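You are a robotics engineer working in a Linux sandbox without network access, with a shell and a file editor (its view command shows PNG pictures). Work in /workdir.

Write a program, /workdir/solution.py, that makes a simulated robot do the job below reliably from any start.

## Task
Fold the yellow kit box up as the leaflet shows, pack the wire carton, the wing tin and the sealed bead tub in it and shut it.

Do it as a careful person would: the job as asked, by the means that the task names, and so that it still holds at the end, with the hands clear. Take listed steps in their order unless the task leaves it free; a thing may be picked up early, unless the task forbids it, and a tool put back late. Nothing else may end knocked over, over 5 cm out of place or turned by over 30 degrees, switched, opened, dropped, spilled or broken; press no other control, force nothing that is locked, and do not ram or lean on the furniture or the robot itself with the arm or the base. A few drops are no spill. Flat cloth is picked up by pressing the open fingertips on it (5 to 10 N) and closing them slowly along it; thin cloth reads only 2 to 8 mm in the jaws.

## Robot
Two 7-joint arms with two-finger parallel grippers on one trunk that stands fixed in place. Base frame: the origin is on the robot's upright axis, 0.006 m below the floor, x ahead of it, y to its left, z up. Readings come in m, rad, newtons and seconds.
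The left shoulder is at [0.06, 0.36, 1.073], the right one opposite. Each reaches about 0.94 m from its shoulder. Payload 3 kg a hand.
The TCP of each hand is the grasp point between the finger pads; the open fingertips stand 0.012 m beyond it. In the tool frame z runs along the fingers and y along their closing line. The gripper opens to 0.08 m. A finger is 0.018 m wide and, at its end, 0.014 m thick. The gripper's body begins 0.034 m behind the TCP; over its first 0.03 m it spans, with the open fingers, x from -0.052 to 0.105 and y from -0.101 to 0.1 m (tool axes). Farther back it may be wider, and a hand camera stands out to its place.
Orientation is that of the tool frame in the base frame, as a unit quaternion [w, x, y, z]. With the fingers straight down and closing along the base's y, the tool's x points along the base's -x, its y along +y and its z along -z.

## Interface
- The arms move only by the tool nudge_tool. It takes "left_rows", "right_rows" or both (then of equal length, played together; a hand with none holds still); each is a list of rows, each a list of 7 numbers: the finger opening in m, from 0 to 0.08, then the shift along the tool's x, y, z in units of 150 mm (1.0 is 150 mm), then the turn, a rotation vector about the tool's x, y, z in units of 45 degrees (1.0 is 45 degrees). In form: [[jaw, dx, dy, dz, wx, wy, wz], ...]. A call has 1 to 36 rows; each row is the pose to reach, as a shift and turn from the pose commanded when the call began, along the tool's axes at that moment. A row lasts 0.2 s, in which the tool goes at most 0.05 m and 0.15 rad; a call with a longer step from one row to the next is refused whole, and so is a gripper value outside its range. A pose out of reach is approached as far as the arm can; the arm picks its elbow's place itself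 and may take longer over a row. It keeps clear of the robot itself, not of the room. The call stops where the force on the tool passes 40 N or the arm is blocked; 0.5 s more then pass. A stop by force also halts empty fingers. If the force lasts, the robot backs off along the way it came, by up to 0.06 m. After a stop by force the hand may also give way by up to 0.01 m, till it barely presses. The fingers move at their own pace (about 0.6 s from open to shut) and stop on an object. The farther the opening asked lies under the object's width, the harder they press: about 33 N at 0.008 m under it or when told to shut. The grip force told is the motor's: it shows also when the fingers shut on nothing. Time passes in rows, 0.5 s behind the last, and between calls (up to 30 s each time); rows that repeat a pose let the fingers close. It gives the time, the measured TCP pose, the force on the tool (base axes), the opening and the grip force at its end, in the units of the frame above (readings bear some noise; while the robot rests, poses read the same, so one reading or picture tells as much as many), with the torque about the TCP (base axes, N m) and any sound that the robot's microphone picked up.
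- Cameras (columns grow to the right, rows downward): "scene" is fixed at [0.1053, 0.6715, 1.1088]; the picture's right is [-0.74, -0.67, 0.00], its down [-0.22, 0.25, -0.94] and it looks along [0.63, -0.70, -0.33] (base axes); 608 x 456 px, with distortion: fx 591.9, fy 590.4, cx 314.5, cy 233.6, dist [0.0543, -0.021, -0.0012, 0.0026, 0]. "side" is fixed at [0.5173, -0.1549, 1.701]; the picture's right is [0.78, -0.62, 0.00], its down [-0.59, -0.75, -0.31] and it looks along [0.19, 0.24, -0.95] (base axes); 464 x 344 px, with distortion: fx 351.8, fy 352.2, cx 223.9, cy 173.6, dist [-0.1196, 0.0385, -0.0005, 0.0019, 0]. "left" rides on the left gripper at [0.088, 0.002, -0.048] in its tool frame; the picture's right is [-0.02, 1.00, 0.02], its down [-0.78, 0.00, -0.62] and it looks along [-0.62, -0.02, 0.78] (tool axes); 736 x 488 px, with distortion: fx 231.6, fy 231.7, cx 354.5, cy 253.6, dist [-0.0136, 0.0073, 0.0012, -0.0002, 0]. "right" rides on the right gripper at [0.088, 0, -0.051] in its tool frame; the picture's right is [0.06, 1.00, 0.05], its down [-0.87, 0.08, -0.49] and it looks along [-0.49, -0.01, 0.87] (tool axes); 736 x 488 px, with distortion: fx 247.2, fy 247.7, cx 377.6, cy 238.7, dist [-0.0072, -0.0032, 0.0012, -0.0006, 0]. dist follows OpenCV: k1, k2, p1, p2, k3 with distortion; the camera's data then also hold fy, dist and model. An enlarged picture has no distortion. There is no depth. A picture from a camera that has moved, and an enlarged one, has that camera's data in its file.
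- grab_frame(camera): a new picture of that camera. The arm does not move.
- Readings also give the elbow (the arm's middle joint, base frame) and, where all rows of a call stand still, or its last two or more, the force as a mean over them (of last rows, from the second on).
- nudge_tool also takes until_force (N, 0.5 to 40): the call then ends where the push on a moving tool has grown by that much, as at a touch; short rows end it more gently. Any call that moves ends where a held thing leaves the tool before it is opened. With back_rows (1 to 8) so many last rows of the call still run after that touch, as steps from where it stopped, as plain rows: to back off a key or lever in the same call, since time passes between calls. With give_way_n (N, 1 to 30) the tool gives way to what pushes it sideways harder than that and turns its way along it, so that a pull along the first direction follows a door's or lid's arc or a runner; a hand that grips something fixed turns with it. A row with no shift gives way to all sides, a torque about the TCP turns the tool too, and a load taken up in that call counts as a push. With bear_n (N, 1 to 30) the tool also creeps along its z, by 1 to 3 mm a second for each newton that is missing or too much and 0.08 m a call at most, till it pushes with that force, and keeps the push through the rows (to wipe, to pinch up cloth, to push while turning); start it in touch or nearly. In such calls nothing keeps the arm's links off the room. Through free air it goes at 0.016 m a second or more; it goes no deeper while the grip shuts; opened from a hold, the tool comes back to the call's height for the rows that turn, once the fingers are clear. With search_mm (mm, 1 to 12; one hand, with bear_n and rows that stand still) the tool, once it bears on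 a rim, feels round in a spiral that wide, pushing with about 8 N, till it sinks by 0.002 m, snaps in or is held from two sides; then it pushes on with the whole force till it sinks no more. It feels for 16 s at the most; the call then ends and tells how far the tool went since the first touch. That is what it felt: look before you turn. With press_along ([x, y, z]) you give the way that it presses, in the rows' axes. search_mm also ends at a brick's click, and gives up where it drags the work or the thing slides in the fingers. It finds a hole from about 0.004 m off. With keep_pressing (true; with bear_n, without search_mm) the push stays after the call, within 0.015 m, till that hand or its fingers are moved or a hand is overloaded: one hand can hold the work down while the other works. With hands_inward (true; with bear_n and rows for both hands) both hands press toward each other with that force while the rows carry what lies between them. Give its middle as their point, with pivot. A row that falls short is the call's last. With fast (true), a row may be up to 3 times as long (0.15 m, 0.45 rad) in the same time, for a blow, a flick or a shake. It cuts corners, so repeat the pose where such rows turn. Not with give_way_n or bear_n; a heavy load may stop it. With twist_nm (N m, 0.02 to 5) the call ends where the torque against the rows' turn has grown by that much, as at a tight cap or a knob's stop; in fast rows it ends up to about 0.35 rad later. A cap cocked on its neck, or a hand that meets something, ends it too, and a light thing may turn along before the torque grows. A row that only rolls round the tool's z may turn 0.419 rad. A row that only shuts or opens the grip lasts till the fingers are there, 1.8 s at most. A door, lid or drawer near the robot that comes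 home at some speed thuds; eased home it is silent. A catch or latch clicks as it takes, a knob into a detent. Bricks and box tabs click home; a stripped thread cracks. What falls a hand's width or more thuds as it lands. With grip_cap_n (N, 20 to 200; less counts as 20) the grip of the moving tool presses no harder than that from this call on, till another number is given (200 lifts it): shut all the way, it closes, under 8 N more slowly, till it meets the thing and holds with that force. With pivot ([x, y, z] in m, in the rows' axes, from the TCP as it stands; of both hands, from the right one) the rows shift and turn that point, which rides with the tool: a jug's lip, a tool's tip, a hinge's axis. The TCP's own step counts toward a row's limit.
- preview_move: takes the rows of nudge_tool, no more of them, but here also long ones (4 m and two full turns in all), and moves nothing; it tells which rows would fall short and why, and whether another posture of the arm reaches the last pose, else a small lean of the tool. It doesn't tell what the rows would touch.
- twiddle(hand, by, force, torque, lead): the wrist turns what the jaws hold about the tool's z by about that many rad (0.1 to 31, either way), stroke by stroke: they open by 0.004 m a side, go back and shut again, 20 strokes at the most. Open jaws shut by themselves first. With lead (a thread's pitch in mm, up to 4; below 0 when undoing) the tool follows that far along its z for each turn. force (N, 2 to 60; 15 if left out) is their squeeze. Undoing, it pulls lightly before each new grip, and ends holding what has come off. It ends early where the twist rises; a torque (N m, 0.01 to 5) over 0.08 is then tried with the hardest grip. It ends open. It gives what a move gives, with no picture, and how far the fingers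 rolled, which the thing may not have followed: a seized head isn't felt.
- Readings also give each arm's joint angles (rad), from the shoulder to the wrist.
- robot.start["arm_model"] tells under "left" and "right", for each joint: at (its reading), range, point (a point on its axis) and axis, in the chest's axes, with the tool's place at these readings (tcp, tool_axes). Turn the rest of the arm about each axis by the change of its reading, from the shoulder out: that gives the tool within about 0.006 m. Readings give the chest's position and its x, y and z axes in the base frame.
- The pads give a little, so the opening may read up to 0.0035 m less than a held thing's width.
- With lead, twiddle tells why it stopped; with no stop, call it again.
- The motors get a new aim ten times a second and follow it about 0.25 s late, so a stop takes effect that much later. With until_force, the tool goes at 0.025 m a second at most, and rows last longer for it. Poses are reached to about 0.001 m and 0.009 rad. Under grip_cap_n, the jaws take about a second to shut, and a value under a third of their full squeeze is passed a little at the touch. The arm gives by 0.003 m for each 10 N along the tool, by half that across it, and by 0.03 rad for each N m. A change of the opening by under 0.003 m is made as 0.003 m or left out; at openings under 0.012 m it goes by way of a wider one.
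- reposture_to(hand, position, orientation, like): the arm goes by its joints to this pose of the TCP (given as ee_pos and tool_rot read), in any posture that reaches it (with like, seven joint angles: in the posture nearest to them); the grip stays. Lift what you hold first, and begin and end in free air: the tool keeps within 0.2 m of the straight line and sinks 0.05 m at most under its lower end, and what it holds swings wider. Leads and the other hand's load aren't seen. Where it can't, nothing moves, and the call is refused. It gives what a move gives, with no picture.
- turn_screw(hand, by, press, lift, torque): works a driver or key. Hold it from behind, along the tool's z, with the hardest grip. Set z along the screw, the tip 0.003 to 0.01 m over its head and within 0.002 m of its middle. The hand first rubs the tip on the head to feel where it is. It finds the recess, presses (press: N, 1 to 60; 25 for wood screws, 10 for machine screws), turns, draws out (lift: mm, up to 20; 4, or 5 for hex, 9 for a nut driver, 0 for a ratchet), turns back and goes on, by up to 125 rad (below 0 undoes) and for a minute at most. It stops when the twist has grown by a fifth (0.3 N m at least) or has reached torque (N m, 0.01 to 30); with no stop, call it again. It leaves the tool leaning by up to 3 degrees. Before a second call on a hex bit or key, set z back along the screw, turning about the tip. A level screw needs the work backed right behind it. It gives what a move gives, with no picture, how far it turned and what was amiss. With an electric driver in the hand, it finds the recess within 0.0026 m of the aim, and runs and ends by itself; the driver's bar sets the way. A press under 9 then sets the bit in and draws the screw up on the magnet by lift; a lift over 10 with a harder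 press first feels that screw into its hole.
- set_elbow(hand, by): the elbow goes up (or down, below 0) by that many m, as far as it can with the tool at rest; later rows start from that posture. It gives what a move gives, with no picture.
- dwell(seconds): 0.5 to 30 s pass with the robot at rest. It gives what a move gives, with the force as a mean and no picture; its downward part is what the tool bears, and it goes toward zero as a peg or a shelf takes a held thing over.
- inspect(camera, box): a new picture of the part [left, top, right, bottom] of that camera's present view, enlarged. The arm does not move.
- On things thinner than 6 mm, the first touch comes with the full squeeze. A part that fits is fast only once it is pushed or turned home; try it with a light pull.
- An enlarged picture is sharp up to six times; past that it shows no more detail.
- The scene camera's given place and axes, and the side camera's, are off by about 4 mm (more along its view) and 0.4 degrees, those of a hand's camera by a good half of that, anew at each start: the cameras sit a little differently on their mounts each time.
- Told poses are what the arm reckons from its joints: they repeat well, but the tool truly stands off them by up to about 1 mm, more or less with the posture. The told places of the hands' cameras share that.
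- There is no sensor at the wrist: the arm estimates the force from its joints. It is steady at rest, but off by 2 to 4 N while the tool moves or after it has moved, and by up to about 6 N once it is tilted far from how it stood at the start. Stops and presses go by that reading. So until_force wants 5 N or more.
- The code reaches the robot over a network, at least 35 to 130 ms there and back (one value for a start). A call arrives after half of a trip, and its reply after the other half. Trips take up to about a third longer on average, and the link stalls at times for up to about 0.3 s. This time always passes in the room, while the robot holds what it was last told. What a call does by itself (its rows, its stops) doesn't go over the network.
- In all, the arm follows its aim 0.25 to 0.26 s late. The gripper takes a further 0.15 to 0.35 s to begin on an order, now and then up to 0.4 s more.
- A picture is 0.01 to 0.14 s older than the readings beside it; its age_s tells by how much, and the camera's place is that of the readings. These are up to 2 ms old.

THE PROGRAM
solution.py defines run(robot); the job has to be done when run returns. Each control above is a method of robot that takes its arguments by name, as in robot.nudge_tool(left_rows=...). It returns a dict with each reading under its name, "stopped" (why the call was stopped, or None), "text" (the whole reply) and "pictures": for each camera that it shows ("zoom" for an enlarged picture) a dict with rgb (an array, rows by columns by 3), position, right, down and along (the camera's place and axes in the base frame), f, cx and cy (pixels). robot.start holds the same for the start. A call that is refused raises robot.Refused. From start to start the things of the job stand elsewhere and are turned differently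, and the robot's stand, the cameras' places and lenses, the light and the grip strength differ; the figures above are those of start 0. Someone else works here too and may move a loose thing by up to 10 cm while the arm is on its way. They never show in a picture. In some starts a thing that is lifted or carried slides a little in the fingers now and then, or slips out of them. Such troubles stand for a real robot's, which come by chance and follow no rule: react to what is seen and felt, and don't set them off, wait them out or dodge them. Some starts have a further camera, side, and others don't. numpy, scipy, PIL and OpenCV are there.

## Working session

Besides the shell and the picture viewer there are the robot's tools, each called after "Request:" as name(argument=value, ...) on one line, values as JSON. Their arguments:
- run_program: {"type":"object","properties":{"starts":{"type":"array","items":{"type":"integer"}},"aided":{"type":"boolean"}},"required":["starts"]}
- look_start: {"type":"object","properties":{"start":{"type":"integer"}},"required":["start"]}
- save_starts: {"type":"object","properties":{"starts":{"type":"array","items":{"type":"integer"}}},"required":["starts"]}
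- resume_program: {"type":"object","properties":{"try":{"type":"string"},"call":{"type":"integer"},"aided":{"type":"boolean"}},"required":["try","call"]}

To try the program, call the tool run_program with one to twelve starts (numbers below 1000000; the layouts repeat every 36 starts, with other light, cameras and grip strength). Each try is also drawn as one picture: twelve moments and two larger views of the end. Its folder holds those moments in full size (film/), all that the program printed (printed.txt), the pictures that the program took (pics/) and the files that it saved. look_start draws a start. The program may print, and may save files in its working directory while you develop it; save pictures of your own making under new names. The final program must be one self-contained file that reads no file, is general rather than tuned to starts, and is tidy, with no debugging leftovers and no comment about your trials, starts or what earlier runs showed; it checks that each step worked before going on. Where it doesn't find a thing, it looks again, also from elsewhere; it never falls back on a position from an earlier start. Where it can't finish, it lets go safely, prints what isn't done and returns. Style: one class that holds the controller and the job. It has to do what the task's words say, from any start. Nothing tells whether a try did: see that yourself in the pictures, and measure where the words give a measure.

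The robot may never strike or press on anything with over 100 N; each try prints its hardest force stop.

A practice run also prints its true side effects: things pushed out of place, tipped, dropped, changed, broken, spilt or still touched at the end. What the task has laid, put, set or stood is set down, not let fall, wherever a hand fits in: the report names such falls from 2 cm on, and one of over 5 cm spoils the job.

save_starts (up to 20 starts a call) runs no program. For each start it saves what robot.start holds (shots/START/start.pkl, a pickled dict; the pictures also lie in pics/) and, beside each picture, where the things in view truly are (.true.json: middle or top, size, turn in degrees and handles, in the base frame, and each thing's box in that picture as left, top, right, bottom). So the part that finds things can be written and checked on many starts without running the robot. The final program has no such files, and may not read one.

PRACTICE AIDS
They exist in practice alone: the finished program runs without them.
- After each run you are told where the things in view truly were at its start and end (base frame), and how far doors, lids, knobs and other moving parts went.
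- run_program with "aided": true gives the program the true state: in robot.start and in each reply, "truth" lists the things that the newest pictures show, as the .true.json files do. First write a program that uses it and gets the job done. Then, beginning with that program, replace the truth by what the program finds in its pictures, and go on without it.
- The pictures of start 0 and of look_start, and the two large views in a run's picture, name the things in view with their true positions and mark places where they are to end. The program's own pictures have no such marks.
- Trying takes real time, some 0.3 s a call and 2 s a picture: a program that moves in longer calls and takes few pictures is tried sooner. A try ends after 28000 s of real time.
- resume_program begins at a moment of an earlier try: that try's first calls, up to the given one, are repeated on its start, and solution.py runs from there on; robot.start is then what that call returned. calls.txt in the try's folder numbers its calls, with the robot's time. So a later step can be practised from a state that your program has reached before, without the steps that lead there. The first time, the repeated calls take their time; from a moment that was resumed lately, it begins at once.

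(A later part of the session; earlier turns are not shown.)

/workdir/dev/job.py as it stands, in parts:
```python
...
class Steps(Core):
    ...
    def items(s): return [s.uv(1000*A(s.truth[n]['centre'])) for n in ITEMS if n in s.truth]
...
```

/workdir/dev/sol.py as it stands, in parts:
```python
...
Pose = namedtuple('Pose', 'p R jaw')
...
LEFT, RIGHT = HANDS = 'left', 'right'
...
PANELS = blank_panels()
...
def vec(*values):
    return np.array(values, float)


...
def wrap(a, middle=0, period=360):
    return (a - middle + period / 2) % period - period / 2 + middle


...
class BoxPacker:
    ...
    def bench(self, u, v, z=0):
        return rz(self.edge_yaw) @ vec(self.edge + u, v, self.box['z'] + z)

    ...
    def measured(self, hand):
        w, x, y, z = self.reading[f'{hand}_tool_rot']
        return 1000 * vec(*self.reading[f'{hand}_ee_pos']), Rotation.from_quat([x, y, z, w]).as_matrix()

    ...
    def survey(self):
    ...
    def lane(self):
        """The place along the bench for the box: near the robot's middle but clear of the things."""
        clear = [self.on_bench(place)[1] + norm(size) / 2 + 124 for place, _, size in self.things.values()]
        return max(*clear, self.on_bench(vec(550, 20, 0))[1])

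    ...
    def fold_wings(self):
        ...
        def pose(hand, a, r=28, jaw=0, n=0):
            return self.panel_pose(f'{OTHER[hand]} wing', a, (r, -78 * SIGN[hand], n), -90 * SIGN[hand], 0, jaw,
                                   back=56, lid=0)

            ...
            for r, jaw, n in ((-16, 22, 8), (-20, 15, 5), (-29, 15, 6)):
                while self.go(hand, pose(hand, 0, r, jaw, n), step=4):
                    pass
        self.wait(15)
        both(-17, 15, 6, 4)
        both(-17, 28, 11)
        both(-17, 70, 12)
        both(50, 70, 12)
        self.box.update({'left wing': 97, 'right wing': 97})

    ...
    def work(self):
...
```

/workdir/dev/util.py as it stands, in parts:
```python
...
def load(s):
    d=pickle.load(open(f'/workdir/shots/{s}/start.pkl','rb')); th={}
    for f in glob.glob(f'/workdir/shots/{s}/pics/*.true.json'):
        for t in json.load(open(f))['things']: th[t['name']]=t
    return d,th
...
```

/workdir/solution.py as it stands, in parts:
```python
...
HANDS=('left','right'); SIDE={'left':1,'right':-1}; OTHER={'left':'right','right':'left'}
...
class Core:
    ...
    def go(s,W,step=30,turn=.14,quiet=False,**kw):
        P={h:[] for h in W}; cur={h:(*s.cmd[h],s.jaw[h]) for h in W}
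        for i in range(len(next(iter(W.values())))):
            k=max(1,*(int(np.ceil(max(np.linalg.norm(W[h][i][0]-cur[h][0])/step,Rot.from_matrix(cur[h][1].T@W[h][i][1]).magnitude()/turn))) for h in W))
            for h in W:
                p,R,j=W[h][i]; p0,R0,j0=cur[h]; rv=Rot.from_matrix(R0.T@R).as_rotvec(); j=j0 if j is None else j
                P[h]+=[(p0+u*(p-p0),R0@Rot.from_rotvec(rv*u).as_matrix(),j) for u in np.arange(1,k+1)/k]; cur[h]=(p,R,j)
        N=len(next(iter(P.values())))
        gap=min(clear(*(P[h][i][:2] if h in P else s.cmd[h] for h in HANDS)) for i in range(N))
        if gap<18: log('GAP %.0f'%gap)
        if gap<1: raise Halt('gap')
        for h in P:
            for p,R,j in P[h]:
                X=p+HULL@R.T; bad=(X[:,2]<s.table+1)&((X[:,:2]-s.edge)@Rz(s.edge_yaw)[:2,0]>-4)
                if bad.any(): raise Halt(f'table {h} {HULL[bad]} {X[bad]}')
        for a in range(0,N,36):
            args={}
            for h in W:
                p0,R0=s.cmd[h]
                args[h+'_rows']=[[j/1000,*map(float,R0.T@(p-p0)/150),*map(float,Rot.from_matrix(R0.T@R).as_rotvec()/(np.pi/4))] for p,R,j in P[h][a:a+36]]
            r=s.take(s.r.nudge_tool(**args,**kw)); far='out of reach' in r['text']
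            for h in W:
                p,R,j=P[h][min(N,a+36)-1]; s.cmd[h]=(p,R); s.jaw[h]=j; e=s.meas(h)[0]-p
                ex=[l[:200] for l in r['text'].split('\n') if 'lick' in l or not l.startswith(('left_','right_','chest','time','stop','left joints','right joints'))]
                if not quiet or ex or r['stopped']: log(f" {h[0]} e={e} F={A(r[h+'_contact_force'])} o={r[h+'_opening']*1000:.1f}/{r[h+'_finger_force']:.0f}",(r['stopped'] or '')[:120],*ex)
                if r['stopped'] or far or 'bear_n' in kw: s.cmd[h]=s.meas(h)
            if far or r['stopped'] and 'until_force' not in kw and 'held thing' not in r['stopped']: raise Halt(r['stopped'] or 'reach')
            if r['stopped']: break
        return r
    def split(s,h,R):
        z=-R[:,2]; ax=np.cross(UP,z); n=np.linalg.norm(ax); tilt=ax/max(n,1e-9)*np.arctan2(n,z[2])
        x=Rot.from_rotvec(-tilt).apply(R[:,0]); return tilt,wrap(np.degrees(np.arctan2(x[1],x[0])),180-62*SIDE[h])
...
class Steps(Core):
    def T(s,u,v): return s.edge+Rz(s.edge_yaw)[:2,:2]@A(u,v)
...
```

```bash
cd /workdir && cat dev/mock.py dev/kin.py dev/B dev/D dev/V dev/util.py; ls; ls runs 2>/dev/null | tail -5
```

```text
import sys,pickle; sys.path.insert(0,'/workdir/dev')
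import kin
from sol import *
from util import load
L=pickle.load(open('/workdir/dev/lay.pkl','rb'))
class Rob:
    Refused=KeyError
    def __init__(s): s.start=load(16)[0]
class M(BoxPacker):
    def setup(s,n):
        l=L[n]; b=l['th']['yellow kit box']; s.edge=l['U']-5; s.edge_yaw=l['a']; s.box.update(x=b['centre'][0]*1e3,y=b['centre'][1]*1e3,z=l['z'],yaw=b['yaw'])
        for t,k in zip(THINGS,('wire carton','wing tin','sealed bead tub')):
            o=l['th'][k]; s.things[t]=(vec(*(1e3*vec(*o['centre'][:2])),l['z']),o['yaw'],1e3*vec(*o['size'][:2]))
        s.q={h:vec(*s.reading[h+'_joint angles']) for h in HANDS}; s.bad={}; s.name='drag'; s.t=0
    def survey(s): pass
    def flag(s,k,v):
        f=sys._getframe(1)
        while f.f_code.co_name in('go','go_together','call','chk','move','grip','jaws','release','crease','<lambda>'): f=f.f_back
        k=f'{f.f_code.co_name}:{k}'; s.bad[k]=max(s.bad.get(k,-1e9),round(float(v)))
    def chk(s,h,pose):
        a=kin.ARM[h]; q,e=a.ik(s.q[h],pose.p,pose.R); s.q[h]=q
        if e>4e-3: s.flag(h[0]+'FAIL',e*300)
        o=s.overreach(h,pose)
        if o>6: s.flag(h[0]+'far',o)
        m=np.minimum(q-a.lo,a.hi-q)
        if m.min()<.1: s.flag(h[0]+'lim%d'%(m.argmin()+1),10-m.min()*100)
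        if abs(q[2])>.7: s.flag(h[0]+'q3',abs(q[2])*10)
        w=a.fk(q)[2][5]
        if w[0]<290 and abs(w[1])<250: s.flag(h[0]+'near',290-w[0])
    def call(s,c,**k):
        if c=='reposture_to':
            h=k['hand']; s.q[h]=vec(*k['like']); w,x,y,z=k['orientation']; s.old[h]=Pose(1e3*vec(*k['position']),Rotation.from_quat([x,y,z,w]).as_matrix(),0); s.chk(h,s.old[h]); s.t+=3
        if c=='dwell': s.t+=k['seconds']
        if c=='nudge_tool':
            base=dict(s.old); hs=[h for h in HANDS if h+'_rows' in k]; s.t+=.8+.2*len(k[hs[0]+'_rows'])
            for i in range(len(k[hs[0]+'_rows'])):
                for h in hs:
                    r=vec(*k[h+'_rows'][i]); p,R,_=base[h]; s.old[h]=Pose(p+R@r[1:4]*150,R@Rotation.from_rotvec(r[4:]*np.pi/4).as_matrix(),0); s.chk(h,s.old[h])
                if norm(s.old[LEFT].p-s.old[RIGHT].p)<330 and i%2==0:
                    g=kin.clear(s.old[LEFT][:2],s.old[RIGHT][:2])
                    if g<16: s.flag('gap',-g)
        return dict(stopped=None,text='')
    def go_together(s,p,step=30,**k):
        return super().go_together(p,step,**k)
    def in_bench(s,pose):
        d=super().in_bench(pose)
        if d>0: s.flag('BENCH',d)
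        return 0
    def check_grip(s,*a): pass
    def opening(s,h): return 45
    def picture(s,h): return dict(rgb=np.full((100,100,3),100),eye=vec(650,0,3000),right=[1,0,0],down=[0,-1,0],along=[0,0,-1],f=50,cx=50,cy=50)
    def look(s,*f,**k):
        middle=s.at(0,40); camera=np.clip(wrap(s.box['yaw'],25,180),*CAM)
        for turn in(0,180): s.picture_over(LEFT,middle+(280 if s.box['back']>20 else 210)*UP,camera+turn)
    def drag_to_edge(s):
        places=[s.on_bench(p) for p,_,_ in s.things.values()]
        goal=s.bench(39,max(v+np.sqrt(max(0,280**2-(u-39)**2)) for u,v in places)); y=wrap(s.box['yaw'],0,180)
        s.box['yaw']+=np.clip(y,min(bearing(goal-vec(170,360,0))+35,32),35)-y; s.box['x'],s.box['y'],_=goal-rz(s.box['yaw'])@(0,51,0)
    def find_things(s,*a): pass
    def choose_grip(s,t,p):
        r=super().choose_grip(t,p); s.picks+=' %s%.0f'%(r[0][0],np.degrees(np.arccos(min(1,-r[1].R[2,2])))); return r
    def lock_front(s): super().lock_front(); s.clicked=True
    def attempt(s,name,act,p,d): act(); s.look()
import sol; sol.bare_bench=lambda v:v.seen
CAM=(-15,65)
def one(n):
    m=M(Rob()); m.setup(n); m.old=dict(m.pose); m.picks=''; m.work()
    return f"{n} {m.bench(0,m.lane())[:2].round()} t={m.t:.0f}{m.picks} "+' '.join(f'{k}={v}' for k,v in m.bad.items())
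if __name__=='__main__':
    from multiprocessing import Pool
    for r in Pool(2).map(one,[int(a) for a in sys.argv[1:]] or range(20)): print(r)
import numpy as np,sys
sys.path.insert(0,'/workdir/dev')
from util import load
exec(open('/workdir/dev/core.py').read().split('class Halt')[0])
class Arm:
    def __init__(s,m,chest):
        s.q0=A(m['at']); s.lo,s.hi=A(m['range']).T; s.P=1000*(A(m['point'])+chest); s.ax=A(m['axis']); s.ax/=np.linalg.norm(s.ax,axis=1)[:,None]; s.tcp=1000*(A(m['tcp'])+chest); s.R=A(m['tool_axes']).T
    def fk(s,q):
        R=np.eye(3); t=np.zeros(3); P=[]; X=[]
        for M,p,a in zip(Rot.from_rotvec(s.ax*(q-s.q0)[:,None]).as_matrix(),s.P,s.ax):
            P.append(R@p+t); X.append(R@a); t=t+R@(p-M@p); R=R@M
        return R@s.tcp+t,R@s.R,A(P),A(X)
    def ik(s,q,p,R,pull=0,rest=None,n=30):
        for i in range(n):
            t,M,P,X=s.fk(q); e=np.r_[(p-t)/300,Rot.from_matrix(R@M.T).as_rotvec()]
            J=np.c_[np.cross(X,t-P)/300,X].T; Ji=J.T@np.linalg.inv(J@J.T+1e-4*np.eye(6)); d=Ji@e
            if pull: d+=pull*(np.eye(7)-Ji@J)@(rest-q)
            q=np.clip(q+d*min(1,.3/max(1e-9,abs(d).max())),s.lo,s.hi)
            if not pull and abs(e).max()<1e-3: break
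        return q,abs(e).max()
d,_=load(16); ARM={h:Arm(d['arm_model'][h],A(d['chest position'])) for h in HANDS}
if __name__=='__main__':
    np.set_printoptions(precision=2)
    a=ARM['left']; print(a.fk(A(0.597, 0.696, -0.255, 1.874, -2.848, -0.574, 1.536))[::2])
    for c,yaw in(((555,118),-11),((520,330),-10),((630,330),-10),((520,120),10),((520,-70),30)):
      for sw in(0,.7,1.2):
        G=lambda u:(A(*c,745)+Rz(yaw)@A(-76.5-35*cos(u),40,35*sin(u)),Rz(yaw)@Ry(u-90)@aim(90))
        q,e=a.ik(A(-sw*.8,.2,sw,2.,0,.8,-1.),*G(122),n=100); out=[]
        for u in range(122,13,-6):
            q,e=a.ik(q,*G(u)); out.append((*q,e))
        o=A(out); print(c,yaw,sw,o[0,:7],o[-1,:7],'min j6 %.2f err %.3f'%(o[:,5].min(),o[:,7].max()),'elb',a.fk(q)[2][3].round(),'wr',a.fk(q)[2][5].round())
#!/bin/bash
cd /workdir; printf "class Job(Steps):\n    def main(s): $1\n" > dev/m.py; cat dev/core.py dev/job.py dev/m.py > solution.py
#!/usr/bin/env python3
"""compact log: only changed angles, only notable forces"""
import sys,glob,re,time
d=sorted(glob.glob('/workdir/runs/*'))[-1] if len(sys.argv)<3 else glob.glob('/workdir/runs/'+sys.argv[2]+'*')[0]
last={}; out=[]
for l in open(d+'/log.txt'):
    l=l.rstrip()
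    if l.startswith('   q'): continue
    if 'ANG' in l:
        kv=dict(re.findall(r'(\w+)=(-?\d+)',l)); m=re.search(r'\(.*\)',l)
        ch=[f'{k}={v}' for k,v in kv.items() if abs(int(v)-last.get(k,0))>1]
        for c in ch: last[c.split('=')[0]]=int(c.split('=')[1])
        if m:
            p=eval(m[0]); q=last.get('p')
            if not q or max(abs(a-b)*w for a,b,w in zip(p,q,(1000,1000,1000,1,1)))>2.1: last['p']=p; ch.append(m[0].replace(' ',''))
        if ch: out.append('  | '+' '.join(ch))
        continue
    m=re.match(r' (\w) e=\[(.*?)\] F=\[(.*?)\] o=(\S+) ?(.*)',l)
    if m:
        n=lambda s:sum(float(x)**2 for x in s.split())**.5
        out.append(f'\n{m[1]} e{n(m[2]):.0f} F{n(m[3]):.0f} o{m[4]} '+re.sub(r'stopped in row \d+ \(\w+ hand\): |; the commanded.*?measured( one)?|\(the readings.*?\); th','',m[5])[:200])
    else: out.append('\n'+l[:260])
print(d,time.strftime('%T')); print('\n'.join(''.join(out).split('\n')[-int((sys.argv+[100])[1]):]))
#!/bin/bash
cd /workdir; d=${2:-$(ls -d runs/* | tail -1)}; python3 dev/mont.py pics/m.png 2 ${3:-0.9} $(ls $d/pics/*.png | tail -${1:-4})
import pickle,glob,json,numpy as np,cv2
def load(s):
    d=pickle.load(open(f'/workdir/shots/{s}/start.pkl','rb')); th={}
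    for f in glob.glob(f'/workdir/shots/{s}/pics/*.true.json'):
        for t in json.load(open(f))['things']: th[t['name']]=t
    return d,th
def loadpic(f):
    m=json.load(open(f[:-4]+'.json')); m={k:(np.array(v) if isinstance(v,list) else v) for k,v in m.items()}; m['rgb']=cv2.imread(f)[...,::-1].copy(); return m
def proj(m,P):
    d=P-m['position']; z=d@m['along']; z=np.where(z>.01,z,np.nan); x=d@m['right']/z; y=d@m['down']/z
    if 'dist' in m:
        k1,k2,p1,p2,k3=m['dist']; r=x*x+y*y; r=np.where(r>1.4*((m['cx']/m['f'])**2+(m['cy']/m['f'])**2),np.nan,r); g=1+k1*r+k2*r*r+k3*r**3
        x,y=x*g+2*p1*x*y+p2*(r+2*x*x),y*g+p1*(r+2*y*y)+2*p2*x*y
    return m['cx']+m['f']*x,m['cy']+m.get('fy',m['f'])*y
def top(m,z,x0=.35,x1=1.15,y0=-.5,y1=.75,S=380):
    X,Y=np.meshgrid(np.arange(x1,x0,-1/S),np.arange(y1,y0,-1/S),indexing='ij')
    u,v=proj(m,np.stack([X,Y,0*X+z],-1))
    return cv2.remap(m['rgb'],np.nan_to_num(u,nan=-9).astype('f'),np.nan_to_num(v,nan=-9).astype('f'),cv2.INTER_LINEAR)
dev
pics
runs
shots
solution.py
start0
048_start16
049_start16
050_start16
051_start16
052_start16
```

```bash
cd /workdir && cat > dev/t1.py <<'EOF'
import sys,time; sys.path.insert(0,'/workdir/dev')
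from sol import *
from util import load
class Stop(Exception): pass
class Rob: pass
class M(BoxPacker):
    def look(s,*a,**k): raise Stop
def one(n):
    r=Rob(); r.start,th=load(n); m=M(r); t=time.time()
    try: m.survey()
    except Stop: pass
    b=th['yellow kit box']; c=1000*vec(*b['centre'])
    return f"{n} {''.join(k[:2] for k in r.start['pictures'])} d=({m.box['x']-c[0]:.0f},{m.box['y']-c[1]:.0f},{m.box['z']-c[2]:.0f}) yaw {wrap(m.box['yaw']-b['yaw']):.0f} drop {min(p.p[2] for p in m.pose.values())-c[2]:.0f} t={time.time()-t:.0f}"
if __name__=='__main__':
    from multiprocessing import Pool
    cv2.setNumThreads(1)
    for r in Pool(2).map(one,[int(a) for a in sys.argv[1:]] or range(20)): print(r)
EOF
python3 dev/t1.py; python3 -c "
import sys; sys.path.insert(0,'dev')
from util import load
d,th=load(0)
for k,v in th.items(): print(k,{a:b for a,b in v.items() if a in('centre','size','now')})" | cut -c1-150
```

```text
0 scrilesi d=(-5,3,2) yaw 2 drop 232 t=11
1 scrilesi d=(5,6,-16) yaw -4 drop 234 t=11
2 scrilesi d=(-5,-4,1) yaw -3 drop 271 t=11
3 scrilesi d=(-3,4,1) yaw 1 drop 231 t=11
4 scrilesi d=(2,6,-4) yaw -2 drop 266 t=10
5 scrilesi d=(5,5,-7) yaw 4 drop 263 t=10
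6 scrilesi d=(3,10,-7) yaw 2 drop 243 t=10
7 scrilesi d=(-10,1,3) yaw -1 drop 253 t=10
8 scrilesi d=(-1,2,-2) yaw 2 drop 268 t=10
9 scrilesi d=(-8,-3,7) yaw 4 drop 257 t=10
10 scrilesi d=(6,6,-8) yaw 1 drop 242 t=10
11 scrilesi d=(3,2,-4) yaw 3 drop 306 t=10
12 scrilesi d=(1,0,0) yaw 3 drop 250 t=10
13 scrilesi d=(2,1,-1) yaw 2 drop 269 t=10
14 scrilesi d=(-11,-4,7) yaw -2 drop 257 t=10
15 scrilesi d=(-7,-3,6) yaw -2 drop 236 t=10
16 scrilesi d=(-4,-5,10) yaw 1 drop 240 t=10
17 scrilesi d=(3,4,-0) yaw 4 drop 250 t=10
18 scrilesi d=(1,1,-9) yaw 4 drop 281 t=10
19 scrilesi d=(4,6,-4) yaw 3 drop 266 t=10
yellow kit box {'centre': [0.711, 0.131, 0.747], 'size': [0.153, 0.143, 0.003]}
wire carton {'centre': [0.629, -0.064, 0.755], 'size': [0.048, 0.048, 0.019]}
yellow kit box inside {'size': [0.126, 0.106]}
wing tin {'centre': [0.847, -0.086, 0.755], 'size': [0.053, 0.037, 0.018]}
sealed bead tub {'centre': [0.745, -0.107, 0.755], 'size': [0.042, 0.042, 0.019]}
yellow kit box left back ear {'centre': [0.578, 0.162, 0.747], 'now': 0.0}
yellow kit box left lid wing {'centre': [0.54, 0.247, 0.747], 'now': 0.0}
yellow kit box back wall {'centre': [0.663, 0.213, 0.747], 'now': -0.0}
round punch {'centre': [0.67, -0.218, 0.774], 'size': [0.024, 0.024, 0.047]}
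yellow kit box lid {'centre': [0.619, 0.29, 0.747], 'now': -0.0}
yellow kit box left side {'centre': [0.625, 0.081, 0.747], 'now': 0.0}
yellow kit box lid flap {'centre': [0.576, 0.362, 0.747], 'now': 0.0}
yellow kit box right back ear {'centre': [0.749, 0.262, 0.747], 'now': 0.0}
yellow kit box right lid wing {'centre': [0.694, 0.337, 0.747], 'now': 0.0}
guide plate {'centre': [0.603, -0.416, 0.753], 'size': [0.203, 0.043, 0.015]}
```

```bash
cd /workdir && sed -i "s/m=M(r); t=time.time()/r.start['pictures'].pop('side'); m=M(r); t=time.time()/" dev/t1.py && python3 dev/t1.py | cut -d' ' -f1,3-5 | tr '\n' ';'
```

```text
0 d=(-9,3,2) yaw 2;1 d=(9,10,-16) yaw -4;2 d=(-5,-4,1) yaw -3;3 d=(-3,0,1) yaw 1;4 d=(2,10,-4) yaw -2;5 d=(5,9,-7) yaw -4;6 d=(7,10,-7) yaw 2;7 d=(-10,1,3) yaw -1;8 d=(-1,2,-2) yaw 2;9 d=(12,9,-13) yaw 4;10 d=(6,14,-8) yaw 1;11 d=(3,2,-4) yaw 3;12 d=(1,0,0) yaw 3;13 d=(2,1,-1) yaw 2;14 d=(-11,-4,7) yaw -2;15 d=(-7,1,6) yaw -2;16 d=(-4,-5,10) yaw 1;17 d=(3,4,-0) yaw 4;18 d=(5,-3,-9) yaw 4;19 d=(4,6,-4) yaw 3;
```

```bash
cd /workdir && python3 dev/mock.py 16 0 1 8 3
```

```text
16 [503.  18.] t=873 r0 r0 r0 raise_side:lnear=76 bring:llim5=10 bring:llim6=10 bring:lFAIL=1 picture_over:lFAIL=64 picture_over:llim5=10 raise_side:rlim5=10 raise_side:rlim6=8 raise_side:rFAIL=58 park:rlim5=10 park:gap=-10 park:lnear=13 hold:llim7=5 fold_ears:llim7=2 park:rnear=10 raise_back:llim4=6 raise_back:lnear=23 raise_back:lq3=11 picture_over:lq3=8 tuck:gap=-14
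0 [558. 102.] t=875 r0 r0 r28 bring:llim5=10 bring:llim6=6 bring:lFAIL=76 picture_over:lFAIL=133 picture_over:llim5=10 raise_side:rlim5=10 raise_side:rFAIL=216 raise_side:rlim6=10 park:rlim5=10 park:gap=-12 hold:llim7=10 fold_ears:llim7=9 bring:llim7=6 fold_wings:rlim5=7 both:rlim5=9 tuck:gap=-14
1 [564. 214.] t=873 l0 l0 l0 bring:llim5=10 bring:lFAIL=49 picture_over:lFAIL=107 picture_over:llim5=10 raise_side:rlim6=10 raise_side:rFAIL=1276 raise_side:rq3=21 raise_side:rlim2=10 raise_side:rlim1=10 raise_side:rnear=912 park:rFAIL=969 park:rlim1=10 park:rq3=19 park:gap=-12 fold_ears:llim7=9 park:llim4=0 hold:llim7=10 hold:lFAIL=4 bring:llim7=10 raise_back:lq3=9 fold_wings:rlim5=7 fold_wings:rq3=28 both:rq3=18 fold_wings:rlim2=10 fold_wings:rFAIL=1036 fold_wings:rlim6=10 fold_wings:rfar=34 fold_wings:rlim4=10 fold_wings:rlim1=10 both:rFAIL=957 both:rlim1=10 tuck:gap=-14 tuck:rfar=21 tuck:rlim4=10 tuck:rFAIL=128 tuck:rlim2=10 park:rlim2=10
8 [572.  21.] t=872 r0 r0 r28 raise_side:lnear=7 hold:llim7=10 park:gap=-16 raise_side:llim6=10 raise_side:lFAIL=62 raise_side:llim5=10 picture_over:llim5=10 park:lq3=14 park:llim6=10 fold_wings:lfar=6 pack:rfar=11 tuck:gap=-14
3 [541. 114.] t=873 r0 r0 r0 bring:llim5=10 bring:lFAIL=45 picture_over:lFAIL=106 picture_over:llim5=10 raise_side:rFAIL=193 raise_side:rlim6=10 raise_side:rlim5=10 park:rlim5=10 park:gap=-11 park:lnear=10 hold:llim7=10 fold_ears:llim7=8 bring:llim7=9 raise_back:lq3=9 fold_wings:rlim5=6 fold_wings:rq3=10 both:rq3=8 park:rq3=10 tuck:gap=-14
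```

```bash
cd /workdir && python3 -c "
import sys; sys.path.insert(0,'dev')
from util import load
s=set()
for n in range(20): s|=set(load(n)[1])
print(sorted(s))"; ls runs/052_start16 runs/052_start16/pics | head -20; head -c 600 runs/052_start16/calls.txt
```

```text
['cutter die', 'guide plate', 'punch stand', 'round punch', 'sealed bead tub', 'wing tin', 'wire carton', 'yellow kit box', 'yellow kit box back wall', 'yellow kit box front wall', 'yellow kit box inner wall', 'yellow kit box inside', 'yellow kit box left back ear', 'yellow kit box left front ear', 'yellow kit box left lid wing', 'yellow kit box left side', 'yellow kit box lid', 'yellow kit box lid flap', 'yellow kit box right back ear', 'yellow kit box right front ear', 'yellow kit box right lid wing', 'yellow kit box right side']
runs/052_start16:
calls.txt
film
film.png
log.txt
pics
printed.txt
solution.py

runs/052_start16/pics:
290_side.json
290_side.png
291_side.json
291_side.png
296_left.json
296_left.png
305_scene.json
305_scene.png
307_scene.json
307_scene.png
1 0.1 s grab_frame
2 2.7 s nudge_tool
3 5.5 s nudge_tool
4 8.9 s nudge_tool
5 11.1 s nudge_tool
6 14.5 s nudge_tool
7 16.5 s nudge_tool
8 19.0 s nudge_tool
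9 19.1 s grab_frame
10 23.4 s nudge_tool
11 24.4 s nudge_tool
12 25.6 s nudge_tool
13 29.7 s nudge_tool
14 29.8 s grab_frame
15 45.4 s dwell
16 47.4 s nudge_tool
17 53.5 s nudge_tool
18 55.1 s nudge_tool
19 56.1 s nudge_tool
20 60.3 s nudge_tool
21 60.4 s grab_frame
22 64.9 s nudge_tool
23 65.9 s nudge_tool
24 67.2 s nudge_tool
25 72.4 s nudge_tool
26 72.5 s grab_frame
27 88.1 s dwell
28 90.2 s nudge_tool
29 91.4 s nudge_tool
30 92.5 s nudg
```

```bash
cd /workdir && cat > dev/probe.py <<'EOF'


import sys, pickle, base64, traceback, time
NAMES = {'left side': 'left', 'right side': 'right', 'front wall': 'front', 'wall top': 'top', 'inner wall': 'inner',
         'back wall': 'back', 'lid flap': 'flap', 'left lid wing': 'left wing', 'right lid wing': 'right wing'}
SHORT = lambda n: ''.join(w[0] for w in n.split()) if ' ' in n else n[:2]
KEEP = 'pose', 'mount', 'box', 'edge', 'edge_yaw', 'things', 'packed', 'clicked'
def log(*a, f='log.txt'):
    with open(f, 'a') as o: print(*a, file=o)
class Done(Exception): pass
class Probe(BoxPacker):
    def __init__(s, robot):
        s.n = 0; s.true = {}; s.items = {}; s.shots = []; s.told = {}
        if STATE: robot.start.setdefault('arm_model', STATE['model'])
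        super().__init__(robot); s.take(robot.start)
    def take(s, r):
        for t in r.get('truth') or []:
            n = t['name']
            if n == 'yellow kit box': s.true.update(x=1e3*t['centre'][0], y=1e3*t['centre'][1], z=1e3*t['foot_top_z'][0], yaw=t['yaw'], tilt=t['tilt'])
            elif 'now' in t: s.true[NAMES.get(n[15:], n[15:])] = t['now']
            else: s.items[n] = t
    def changes(s):
        out = [f'{SHORT(k)}={v:.0f}' for k, v in s.true.items() if abs(v - s.told.get(k, 0)) > 2.5]
        s.told.update({k: v for k, v in s.true.items() if abs(v - s.told.get(k, 0)) > 2.5}); return ' '.join(out)
    def call(s, c, **k):
        f = sys._getframe(1); chain = []
        while f.f_code.co_name not in ('attempt', 'work', 'run'): chain.append(f'{f.f_code.co_name}:{f.f_lineno}'); f = f.f_back
        chain = [x for x in chain if not x.startswith(('<', 'go_together'))][::-1]
        s.n += 1
        try: r = super().call(c, **k)
        except Setback as e: log(s.n, *chain[:2], e); raise
        s.take(r); hs = [h for h in HANDS if h + '_rows' in k or k.get('hand') == h]
        extra = [l[:130] for l in r['text'].split('\n') if 'heard' in l or 'reach' in l]
        line = f"{s.n} {chain[0]} {chain[1].split(':')[0] if chain[1:] else ''} " + ' '.join(
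            f"{h[0]} F{norm(r[h + '_contact_force']):.0f} o{1e3*r[h + '_opening']:.1f}" + (f" e{norm(s.measured(h)[0] - s.pose[h].p):.0f}" if c == 'nudge_tool' else '') for h in hs)
        line += ' ' + (r['stopped'] or '')[:110] + ' '.join(extra)
        log(line, s.changes(), f='full.txt')
        log(s.n, *[(h, np.round(r[h + '_joint angles'], 2).tolist(), np.round(s.measured(h)[0]).tolist(), r[h + '_contact_force']) for h in hs], f='q.txt')
        if r['stopped'] or extra or any(norm(r[h + '_contact_force']) > 25 for h in hs): log(' !', line)
        return r
    def picture(s, hand):
        p = super().picture(hand); s.shots.append({k: v for k, v in p.items() if k != 'rgb'} | {'png': cv2.imencode('.png', p['rgb'])[1]}); return p
    def state(s): return {k: [tuple(s.pose[h]) for h in HANDS] if k == 'pose' else v for k, v in vars(s).items() if k in KEEP} | {'model': s.robot.start['arm_model']}
    def record(s, kind, before, args):
        pickle.dump(dict(before=before, args=args, shots=s.shots, true=dict(s.true), items=dict(s.items), after=s.state()), open(f'{kind}_{s.n:03d}.pkl', 'wb'))
    def look(s, *free, **k):
        s.shots = []; before = pickle.loads(pickle.dumps(s.state())); t = time.process_time()
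        try: return super().look(*free, **k)
        finally:
            s.record('look', before, (free, k)); T = s.true
            if T:
                log(f" {s.n} look {s.box['x']:.0f},{s.box['y']:.0f},{s.box['yaw']:.0f} err", *[f"{wrap(s.box[a] - T[a]):.1f}" for a in ('x', 'y', 'yaw', 'z')[:4 if 'z' in free or k else 3]],
                    *[f"{SHORT(p)}={s.box[p]:.0f}/{T[p]:.0f}" for p in PANELS if p in T and (p in free or abs(s.box[p] - T[p]) > 12)])
                if USE_TRUTH: s.box.update({a: T[a] for a in ('x', 'y', 'yaw', *free) if a in T and a != 'z'})
            else: log(f" {s.n} look {s.box['x']:.0f},{s.box['y']:.0f},{s.box['yaw']:.0f}", *[f"{SHORT(p)}={s.box[p]:.0f}" for p in free])
    def spot_things(s, picture, *a):
        found = super().spot_things(picture, *a); s.shots = s.shots[-1:]; s.record('spot', s.state(), a); out = []
        for t, (p, turn, size) in found.items():
            o = s.items.get(t) or s.items.get('sealed ' + t)
            out.append(f"{t[5:]} {np.round(p[:2] - 1e3*vec(*o['centre'][:2]), 1)} {wrap(turn - o['yaw'], 0, 90):.0f} {np.round(np.sort(size) - 1e3*np.sort(o['size'][:2]))}" if o else f'{t[5:]} {p[:2].round()}')
        log(f' {s.n} spot', *out); return found
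    def survey(s):
        if STATE:
            vars(s).update({k: STATE[k] for k in KEEP if k in STATE}); s.pose = {h: Pose(*p) for h, p in zip(HANDS, STATE['pose'])}; s.n = STATE['n']; s.clicked = STATE['clicked']
        else:
            super().survey(); log(f' edge {s.edge:.0f} {s.edge_yaw:.1f} mount {s.mount[LEFT].round(1)} lane {s.bench(0, s.lane())[:2].round()}')
    def attempt(s, name, act, *a):
        if STATE and STATE.get('name') not in (None, name): return
        if STATE: STATE['name'] = None
        pickle.dump(s.state() | {'n': s.n, 'name': name}, open(f'state_{s.n}.pkl', 'wb'))
        if STOP and STOP in name: raise Done
        log(f"== {s.n} t={s.reading['time']:.0f} {name}")
        def logged():
            try: act()
            except Setback as e: log(' SETBACK', s.n, [f'{f.name}:{f.lineno}' for f in traceback.extract_tb(e.__traceback__)[1:] if f.name != '<lambda>'][:2], str(e)[:100]); raise
        super().attempt(name, logged, *a)
def run(robot):
    p = Probe(robot)
    try: p.work()
    except Done: pass
    except Exception: log(traceback.format_exc()[-900:])
    log('END', p.n, f"t={p.reading['time']:.0f}")
    for c in ('scene', 'side'):
        if c in robot.start['pictures'] or STATE: p.take(robot.grab_frame(camera=c))
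    p.told = {}; log(' ', p.changes())
EOF
cat > dev/B <<'EOF'
#!/usr/bin/env python3
"""B [truth] [stop=NAME] [state=RUN:N]"""
import sys,glob,base64
o=dict(a.split('=') if '=' in a else (a,1) for a in sys.argv[1:])
src=open('/workdir/dev/sol.py').read()+open('/workdir/dev/probe.py').read()
st='None'
if 'state' in o:
    r,n=o['state'].split(':'); st='pickle.loads(base64.b64decode(%r))'%base64.b64encode(open(glob.glob(f'/workdir/runs/{r}/state_{n}.pkl')[0],'rb').read())
open('/workdir/solution.py','w').write(src+f"USE_TRUTH = {'truth' in o}\nSTOP = {o.get('stop')!r}\nSTATE = {st}\n"+(open('/workdir/dev/extra.py').read() if 'extra' in o else ''))
EOF
chmod +x dev/B; dev/B truth stop=ears; python3 -c "import solution"
```

```text
(no output)
```

Request:
run_program(starts=[16,0], aided=true)

```text
start 16: the program ran to its end; ended at 198 s after 101 calls; force stops 0; side effects: none; picture: runs/053_start16/film.png
truly, at the start (base frame, m): yellow kit box middle [0.682, 0.075, 0.747], turned -1.0 degrees; wire carton middle [0.741, -0.137, 0.754], turned 63.0 degrees; yellow kit box inside top [0.682, 0.077, 0.749], turned -1.0 degrees; wing tin middle [0.661, -0.159, 0.754], turned 122.0 degrees; sealed bead tub middle [0.562, -0.139, 0.756], turned 136.0 degrees; round punch middle [0.571, -0.302, 0.774], turned -73.0 degrees; round punch middle [0.612, -0.29, 0.774], turned -73.0 degrees; round punch middle [0.654, -0.277, 0.774], turned -73.0 degrees; yellow kit box left back ear middle [0.585, 0.171, 0.747], turned to 0.0 degrees (shut 90.0, open 0.0); yellow kit box left lid wing middle [0.597, 0.263, 0.747], turned to 0.0 degrees (shut 90.0, open 0.0); round punch middle [0.695, -0.265, 0.774], turned -73.0 degrees; guide plate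 middle [0.609, -0.454, 0.753], turned -91.0 degrees; punch stand middle [0.674, -0.271, 0.753], turned -73.0 degrees; round punch middle [0.736, -0.253, 0.774], turned -73.0 degrees; cutter die middle [0.721, -0.437, 0.771], turned -97.0 degrees; yellow kit box left side middle [0.582, 0.077, 0.747], turned to -0.0 degrees (shut 90.0, open 0.0)
truly, at the end (base frame, m): yellow kit box middle [0.482, 0.222, 0.747], turned -87.0 degrees; wire carton middle [0.741, -0.137, 0.754], turned 63.0 degrees; yellow kit box inside top [0.483, 0.222, 0.749], turned -87.0 degrees; wing tin middle [0.661, -0.159, 0.754], turned 122.0 degrees; sealed bead tub middle [0.555, -0.16, 0.756], turned 147.0 degrees; yellow kit box left side middle [0.477, 0.306, 0.768], turned to 70.8 degrees (shut 90.0, open 0.0); yellow kit box left back ear middle [0.571, 0.311, 0.768], turned to 0.0 degrees (shut 90.0, open 0.0); yellow kit box left front ear middle [0.38, 0.301, 0.768], turned to 0.0 degrees (shut 90.0, open 0.0); yellow kit box back wall middle [0.576, 0.227, 0.747], turned to -0.2 degrees (shut 90.0, open 0.0); yellow kit box left lid wing middle [0.663, 0.32, 0.747], turned to 0.0 degrees (shut 90.0, open 0.0); yellow kit box front wall middle [0.387, 0.217, 0.747], turned to 0.3 degrees (shut 90.0, open 0.0); yellow kit box wall top middle [0.362, 0.216, 0.747], turned to 0.0 degrees (shut 90.0, open 0.0); yellow kit box lid middle [0.665, 0.231, 0.747], turned to 0.1 degrees (shut 90.0, open 0.0); yellow kit box right side middle [0.487, 0.123, 0.747], turned to 0.8 degrees (shut 90.0, open 0.0); yellow kit box inner wall middle [0.336, 0.214, 0.747], turned to 0.0 degrees (shut 90.0, open 0.0); yellow kit box right back ear middle [0.58, 0.128, 0.748], turned to 0.2 degrees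 (shut 90.0, open 0.0)
truly, parts that move: yellow kit box left back ear turns from 90 (shut) to 0 (open) degrees: 0 at the start, 0 to 0 on the way, 0 at the end; yellow kit box left lid wing turns from 90 (shut) to 0 (open) degrees: 0 at the start, 0 to 0 on the way, 0 at the end; yellow kit box left side turns from 90 (shut) to 0 (open) degrees: -0 at the start, -0 to 120.2 on the way, 70.8 at the end; yellow kit box lid turns from 90 (shut) to 0 (open) degrees: 0 at the start, 0 to 0.1 on the way, 0.1 at the end; yellow kit box back wall turns from 90 (shut) to 0 (open) degrees: -0 at the start, -0.2 to 0.3 on the way, -0.2 at the end; yellow kit box right side turns from 90 (shut) to 0 (open) degrees: -0 at the start, -0 to 0.9 on the way, 0.8 at the end; yellow kit box right back ear turns from 90 (shut) to 0 (open) degrees: 0 at the start, 0 to 0.2 on the way, 0.2 at the end; yellow kit box front wall turns from 90 (shut) to 0 (open) degrees: -0 at the start, -0 to 0.3 on the way, 0.3 at the end
Not done: raise the right side, and all after it (out of reach).

start 0: the program ran to its end; ended at 309 s after 148 calls; force stops 0; side effects: none; picture: runs/053_start0/film.png
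truly, at the start (base frame, m): yellow kit box middle [0.711, 0.131, 0.747], turned 30.0 degrees; wire carton middle [0.629, -0.064, 0.755], turned 3.0 degrees; yellow kit box inside top [0.71, 0.133, 0.749], turned 30.0 degrees; wing tin middle [0.847, -0.086, 0.755], turned -113.0 degrees; sealed bead tub middle [0.745, -0.107, 0.755], turned -141.0 degrees; yellow kit box left back ear middle [0.578, 0.162, 0.747], turned to 0.0 degrees (shut 90.0, open 0.0); yellow kit box left lid wing middle [0.54, 0.247, 0.747], turned to 0.0 degrees (shut 90.0, open 0.0); yellow kit box back wall middle [0.663, 0.213, 0.747], turned to -0.0 degrees (shut 90.0, open 0.0); round punch middle [0.627, -0.226, 0.774], turned -80.0 degrees; yellow kit box lid middle [0.619, 0.29, 0.747], turned to -0.0 degrees (shut 90.0, open 0.0); yellow kit box left side middle [0.625, 0.081, 0.747], turned to 0.0 degrees (shut 90.0, open 0.0); round punch middle [0.67, -0.218, 0.774], turned -80.0 degrees; yellow kit box lid flap middle [0.576, 0.362, 0.747], turned to 0.0 degrees (shut 90.0, open 0.0); yellow kit box right back ear middle [0.749, 0.262, 0.747], turned to 0.0 degrees (shut 90.0, open 0.0); yellow kit box right lid wing middle [0.694, 0.337, 0.747], turned to 0.0 degrees (shut 90.0, open 0.0); guide plate middle [0.603, -0.416, 0.753], turned -96.0 degrees
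truly, at the end (base frame, m): yellow kit box middle [0.544, 0.102, 0.747], turned -95.0 degrees; wire carton middle [0.629, -0.064, 0.755], turned 3.0 degrees; yellow kit box inside top [0.546, 0.102, 0.748], turned -95.0 degrees; wing tin middle [0.847, -0.086, 0.755], turned -113.0 degrees; sealed bead tub middle [0.745, -0.107, 0.755], turned -141.0 degrees; yellow kit box right side middle [0.536, 0.018, 0.768], turned to 70.6 degrees (shut 90.0, open 0.0); yellow kit box left side middle [0.552, 0.186, 0.768], turned to 70.0 degrees (shut 90.0, open 0.0); yellow kit box right back ear middle [0.629, 0.01, 0.77], turned to 0.3 degrees (shut 90.0, open 0.0); yellow kit box left back ear middle [0.645, 0.177, 0.77], turned to 0.0 degrees (shut 90.0, open 0.0); yellow kit box back wall middle [0.638, 0.093, 0.748], turned to -1.0 degrees (shut 90.0, open 0.0); yellow kit box right front ear middle [0.44, 0.028, 0.766], turned to 0.4 degrees (shut 90.0, open 0.0); yellow kit box left front ear middle [0.456, 0.195, 0.766], turned to 0.0 degrees (shut 90.0, open 0.0); yellow kit box front wall middle [0.45, 0.111, 0.745], turned to 0.3 degrees (shut 90.0, open 0.0); yellow kit box lid middle [0.727, 0.084, 0.748], turned to -0.5 degrees (shut 90.0, open 0.0); round punch middle [0.627, -0.226, 0.774], turned -80.0 degrees; yellow kit box wall top middle [0.425, 0.113, 0.745], turned to -0.0 degrees (shut 90.0, open 0.0)
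truly, parts that move: yellow kit box left back ear turns from 90 (shut) to 0 (open) degrees: 0 at the start, 0 to 0 on the way, 0 at the end; yellow kit box left lid wing turns from 90 (shut) to 0 (open) degrees: 0 at the start, 0 to 0.3 on the way, 0.3 at the end; yellow kit box back wall turns from 90 (shut) to 0 (open) degrees: -0 at the start, -1 to 0.2 on the way, -1 at the end; yellow kit box lid turns from 90 (shut) to 0 (open) degrees: -0 at the start, -0.5 to 0.1 on the way, -0.5 at the end; yellow kit box left side turns from 90 (shut) to 0 (open) degrees: 0 at the start, 0 to 119.8 on the way, 70 at the end; yellow kit box lid flap turns from 90 (shut) to 0 (open) degrees: 0 at the start, 0 to 0 on the way, 0 at the end; yellow kit box right back ear turns from 90 (shut) to 0 (open) degrees: 0 at the start, 0 to 0.3 on the way, 0.3 at the end; yellow kit box right lid wing turns from 90 (shut) to 0 (open) degrees: 0 at the start, 0 to 0.2 on the way, 0.2 at the end
```

```bash
cd /workdir && cat runs/053_start16/log.txt | cut -c1-260; echo; cat runs/053_start0/log.txt | cut -c1-260
```

```text
 10 look 682,76,-1 err -0.5 1.0 -0.2 -1.4
 ! 14 survey:925 survey l F1 o0.0 e24 stopped in row 13 (left hand): the force on the tool changed by as much as was asked; the commanded pose now l
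 22 look 682,75,-1 err 0.0 0.0 -0.4 -0.6
 28 spot carton [ 0.1 -4.7] -0 [-3. -0.] tin [-1.  -5.2] 0 [2. 1.] tub [298.1 222.8] 44 [1. 4.]
 edge 506 2.7 mount [-0. -1.  0.] lane [496. 223.]
== 28 t=57 raise the left side
 42 look 603,48,-7 err -1.0 0.5 -0.2
 54 look 565,38,1 err -1.0 0.5 -0.4
 66 look 543,38,-1 err -1.0 0.0 -0.4
 84 look 545,40,-1 err 0.0 0.5 0.0 le=74/71 ri=0/1
== 84 t=174 raise the right side
 ! 92 logged:933 raise_side l F2 o29.9 e24 left hand out of reach, approached as far as the arm can: row 2 (row 2: joint 5, 6 at its end (1 is at the shoulder); short by 0.0
 SETBACK 92 ['raise_side:565', 'bring:545'] out of reach
 ! 94 let_go:351 release l F1 o66.0 e47 left hand out of reach, approached as far as the arm can: row 1 (row 1: joint 5, 6 at its end (1 is at the shoulder); short by 0.0
 ! 97 look:907 look l F2 o66.0 e132 left hand out of reach, approached as far as the arm can: row 1 (row 1: joint 5, 6 at its end (1 is at the shoulder); short by 0.0
 97 look 481,222,-87 err -0.6 -0.2 -0.3 le=71/71 ri=1/1
 ! 99 let_go:351 release l F2 o79.9 e47 left hand out of reach, approached as far as the arm can: row 1 (row 1: joint 5, 6 at its end (1 is at the shoulder); short by 0.0
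END 99 t=198
  x=482 y=222 z=745 ya=-87 le=71

 8 look 709,134,30 err -2.0 3.5 -0.2 -5.1
 ! 12 survey:925 survey l F1 o0.0 e28 stopped in row 11 (left hand): the force on the tool changed by as much as was asked; the commanded pose now l
 20 look 712,130,30 err 1.2 -0.5 -0.2 0.3
 26 spot tin [-0.2 -1.1] 1 [-2. -1.] tub [ 0.7 -0.4] -39 [-2. -2.]
 30 spot carton [ 0.9 -0.6] -3 [-2. -2.] tin [ 0.4 -2.3] 0 [ 1. -2.] tub [ 0.9 -0.6] 6 [-2. -2.]
 edge 546 -5.5 mount [ 0.4  7.8 -8. ] lane [558. 100.]
== 30 t=58 raise the left side
 44 look 642,178,26 err -2.5 2.0 0.4
 56 look 633,172,29 err -1.0 1.5 0.0
 74 look 634,172,29 err 0.0 2.0 0.0 le=73/71 ri=4/1
== 74 t=152 raise the right side
 90 look 544,99,-95 err 0.9 -1.0 0.7 le=71/70
 ! 96 logged:933 raise_side r F1 o2.7 e24 right hand out of reach, approached as far as the arm can: row 13 (row 13: the arm would meet the other arm; short by 0.004 m and 
 SETBACK 96 ['raise_side:570', 'crease:553'] out of reach
 110 look 548,112,-98 err 2.5 -0.5 -0.4 le=71/70 ri=49/44
 126 look 545,100,-95 err 1.4 -1.0 -0.3 le=72/70
 146 look 547,102,-95 err 3.0 -0.5 -0.4 le=72/70 ri=74/71
END 146 t=308
  x=544 y=102 z=744 ya=-95 le=70 ri=71
```

```bash
cd /workdir && awk '$1>=66 && $1<=93 && NF>1' runs/053_start16/q.txt | cut -c1-110; echo; awk '$1>=57 && $1<=68 && NF>1 || $1>=89 && $1<=97 && NF>1' runs/053_start0/q.txt | cut -c1-110
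```

```text
67 ('left', [0.52, 0.23, -0.0, 2.09, 0.0, 0.82, 0.52], [565.0, 77.0, 955.0], [0.3, 0.0, -0.6])
68 ('left', [0.94, 0.11, 0.06, 2.76, -2.07, 1.18, 1.32], [399.0, 83.0, 895.0], [0.4, 2.9, 4.1])
69 ('left', [1.02, 0.62, 0.02, 2.55, -2.13, 1.34, 1.6], [400.0, 83.0, 757.0], [-0.6, 3.2, 4.3])
70 ('left', [0.98, 0.64, -0.03, 2.5, -2.21, 1.29, 1.58], [434.0, 83.0, 756.0], [-0.9, 2.5, 3.2])
71 ('left', [0.98, 0.64, -0.03, 2.5, -2.2, 1.3, 1.58], [434.0, 82.0, 756.0], [-0.6, 2.5, 3.7])
72 ('left', [-0.08, 0.73, 0.6, 1.97, -0.18, 1.03, -0.96], [486.0, 81.0, 779.0], [-0.1, 0.5, 4.7])
74 ('left', [0.59, 0.43, -0.09, 2.43, -1.08, 0.1, -0.0], [459.0, 81.0, 781.0], [2.0, 2.0, 2.1])
75 ('left', [0.59, 0.43, -0.08, 2.43, -1.08, 0.1, -0.01], [459.0, 81.0, 781.0], [1.9, 1.9, 0.4])
76 ('left', [0.49, 0.28, 0.05, 2.52, -0.9, 0.18, -0.19], [448.0, 82.0, 824.0], [1.4, 0.9, -0.3])
77 ('left', [0.39, -0.08, 0.25, 2.59, -0.32, 0.43, -0.68], [447.0, 82.0, 945.0], [2.4, 0.6, -1.8])
78 ('left', [0.49, 0.18, 0.04, 2.15, -0.0, 0.81, -2.63], [545.0, 78.0, 956.0], [0.8, 0.6, -0.3])
79 ('left', [0.49, 0.18, 0.04, 2.15, -0.0, 0.81, -2.63], [545.0, 78.0, 956.0], [0.9, 0.5, -0.5])
81 ('left', [0.49, 0.18, 0.04, 2.15, -0.0, 0.81, -2.63], [545.0, 78.0, 956.0], [0.9, 0.5, -0.5])
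82 ('left', [0.55, 0.18, -0.02, 2.15, 0.0, 0.81, 0.51], [545.0, 78.0, 956.0], [1.3, 0.9, 0.3])
83 ('left', [0.55, 0.18, -0.02, 2.15, 0.0, 0.81, 0.51], [545.0, 78.0, 956.0], [1.4, 0.7, 0.2])
85 ('left', [0.55, 0.18, -0.02, 2.15, 0.0, 0.81, 0.51], [545.0, 78.0, 956.0], [1.3, 0.8, 0.3])
86 ('left', [0.57, -0.08, 0.06, 2.6, -0.51, 0.38, -0.5], [446.0, 75.0, 946.0], [1.1, 1.8, 0.6])
87 ('left', [0.72, 0.33, -0.18, 2.48, -1.16, 0.12, 0.1], [446.0, 76.0, 813.0], [0.7, 0.7, -0.2])
88 ('left', [0.77, 0.47, -0.26, 2.38, -1.3, 0.05, 0.26], [459.0, 76.0, 775.0], [0.7, 0.5, 1.6])
89 ('left', [0.77, 0.47, -0.26, 2.38, -1.3, 0.05, 0.26], [459.0, 76.0, 775.0], [0.6, 1.5, 1.3])
90 ('left', [-0.27, 0.74, 0.18, 1.91, -2.74, -0.57, -0.43], [512.0, 310.0, 775.0], [1.5, -2.4, 1.7])
91 ('left', [-0.27, 0.74, 0.18, 1.91, -2.74, -0.57, -0.43], [512.0, 310.0, 775.0], [1.2, -2.5, 1.6])
92 ('left', [-0.35, 0.69, 0.28, 1.93, -2.86, -0.57, -0.33], [511.0, 316.0, 795.0], [1.0, -1.6, 0.8])
93 ('left', [-0.35, 0.69, 0.28, 1.93, -2.86, -0.57, -0.33], [511.0, 316.0, 795.0], [0.9, -1.5, 0.6])

57 ('left', [0.3, 0.25, -0.05, 2.06, 0.02, 0.83, 0.7], [627.0, 212.0, 956.0], [-0.1, 0.0, 0.3])
58 ('left', [0.79, 0.26, 0.05, 2.51, -1.7, 1.25, 1.19], [486.0, 137.0, 896.0], [3.9, 1.8, 0.0])
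59 ('left', [0.83, 0.69, 0.02, 2.32, -1.76, 1.29, 1.43], [486.0, 137.0, 758.0], [1.6, 0.7, -0.8])
60 ('left', [0.78, 0.7, -0.03, 2.29, -1.83, 1.25, 1.42], [517.0, 155.0, 757.0], [1.0, 0.1, -0.4])
61 ('left', [0.78, 0.7, -0.03, 2.29, -1.83, 1.26, 1.43], [517.0, 155.0, 757.0], [1.8, 0.5, -0.2])
62 ('left', [-0.42, 0.8, 0.69, 1.95, -0.17, 0.95, -0.73], [562.0, 179.0, 780.0], [-1.8, -0.7, 5.0])
64 ('left', [0.22, 0.47, 0.1, 2.33, -0.97, 0.29, 0.18], [539.0, 166.0, 783.0], [-0.1, -0.6, 5.6])
65 ('left', [0.22, 0.46, 0.1, 2.33, -0.97, 0.29, 0.18], [538.0, 166.0, 783.0], [0.6, -0.4, 1.5])
66 ('left', [0.18, 0.34, 0.18, 2.4, -0.85, 0.35, 0.09], [529.0, 160.0, 824.0], [0.8, 0.5, 0.0])
67 ('left', [0.09, 0.02, 0.34, 2.44, -0.42, 0.56, -0.29], [528.0, 161.0, 947.0], [1.2, -0.1, 1.0])
68 ('left', [0.24, 0.22, 0.04, 2.1, -0.01, 0.82, -2.36], [615.0, 206.0, 956.0], [0.6, 0.0, 0.5])
89 ('left', [0.47, 0.25, -0.0, 2.06, -0.0, 0.84, 1.6], [583.0, 97.0, 956.0], [0.2, -0.2, 1.6])
91 ('right', [0.21, -0.19, 0.0, 2.49, 0.0, 0.84, -0.83], [500.0, -264.0, 996.0], [0.5, 0.6, -1.7])
92 ('right', [0.42, 0.28, 0.04, 2.62, 2.5, 1.29, -1.47], [465.0, -38.0, 896.0], [-0.2, 0.0, -2.1])
93 ('right', [0.43, 0.78, 0.0, 2.41, 2.49, 1.52, -1.63], [465.0, -39.0, 750.0], [0.0, -0.2, -1.5])
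94 ('right', [0.45, 0.79, 0.04, 2.33, 2.54, 1.45, -1.61], [482.0, -5.0, 750.0], [0.0, -0.3, -3.3])
95 ('right', [0.45, 0.79, 0.04, 2.33, 2.54, 1.45, -1.61], [482.0, -5.0, 751.0], [0.1, -0.1, -3.3])
96 ('right', [0.63, 0.76, 0.38, 1.9, 1.83, -0.5, -0.95], [484.0, 23.0, 783.0], [-0.9, -0.9, -0.7])
97 ('left', [0.47, 0.25, -0.0, 2.06, -0.0, 0.84, 1.6], [583.0, 97.0, 956.0], [0.6, -2.0, 1.8])
```

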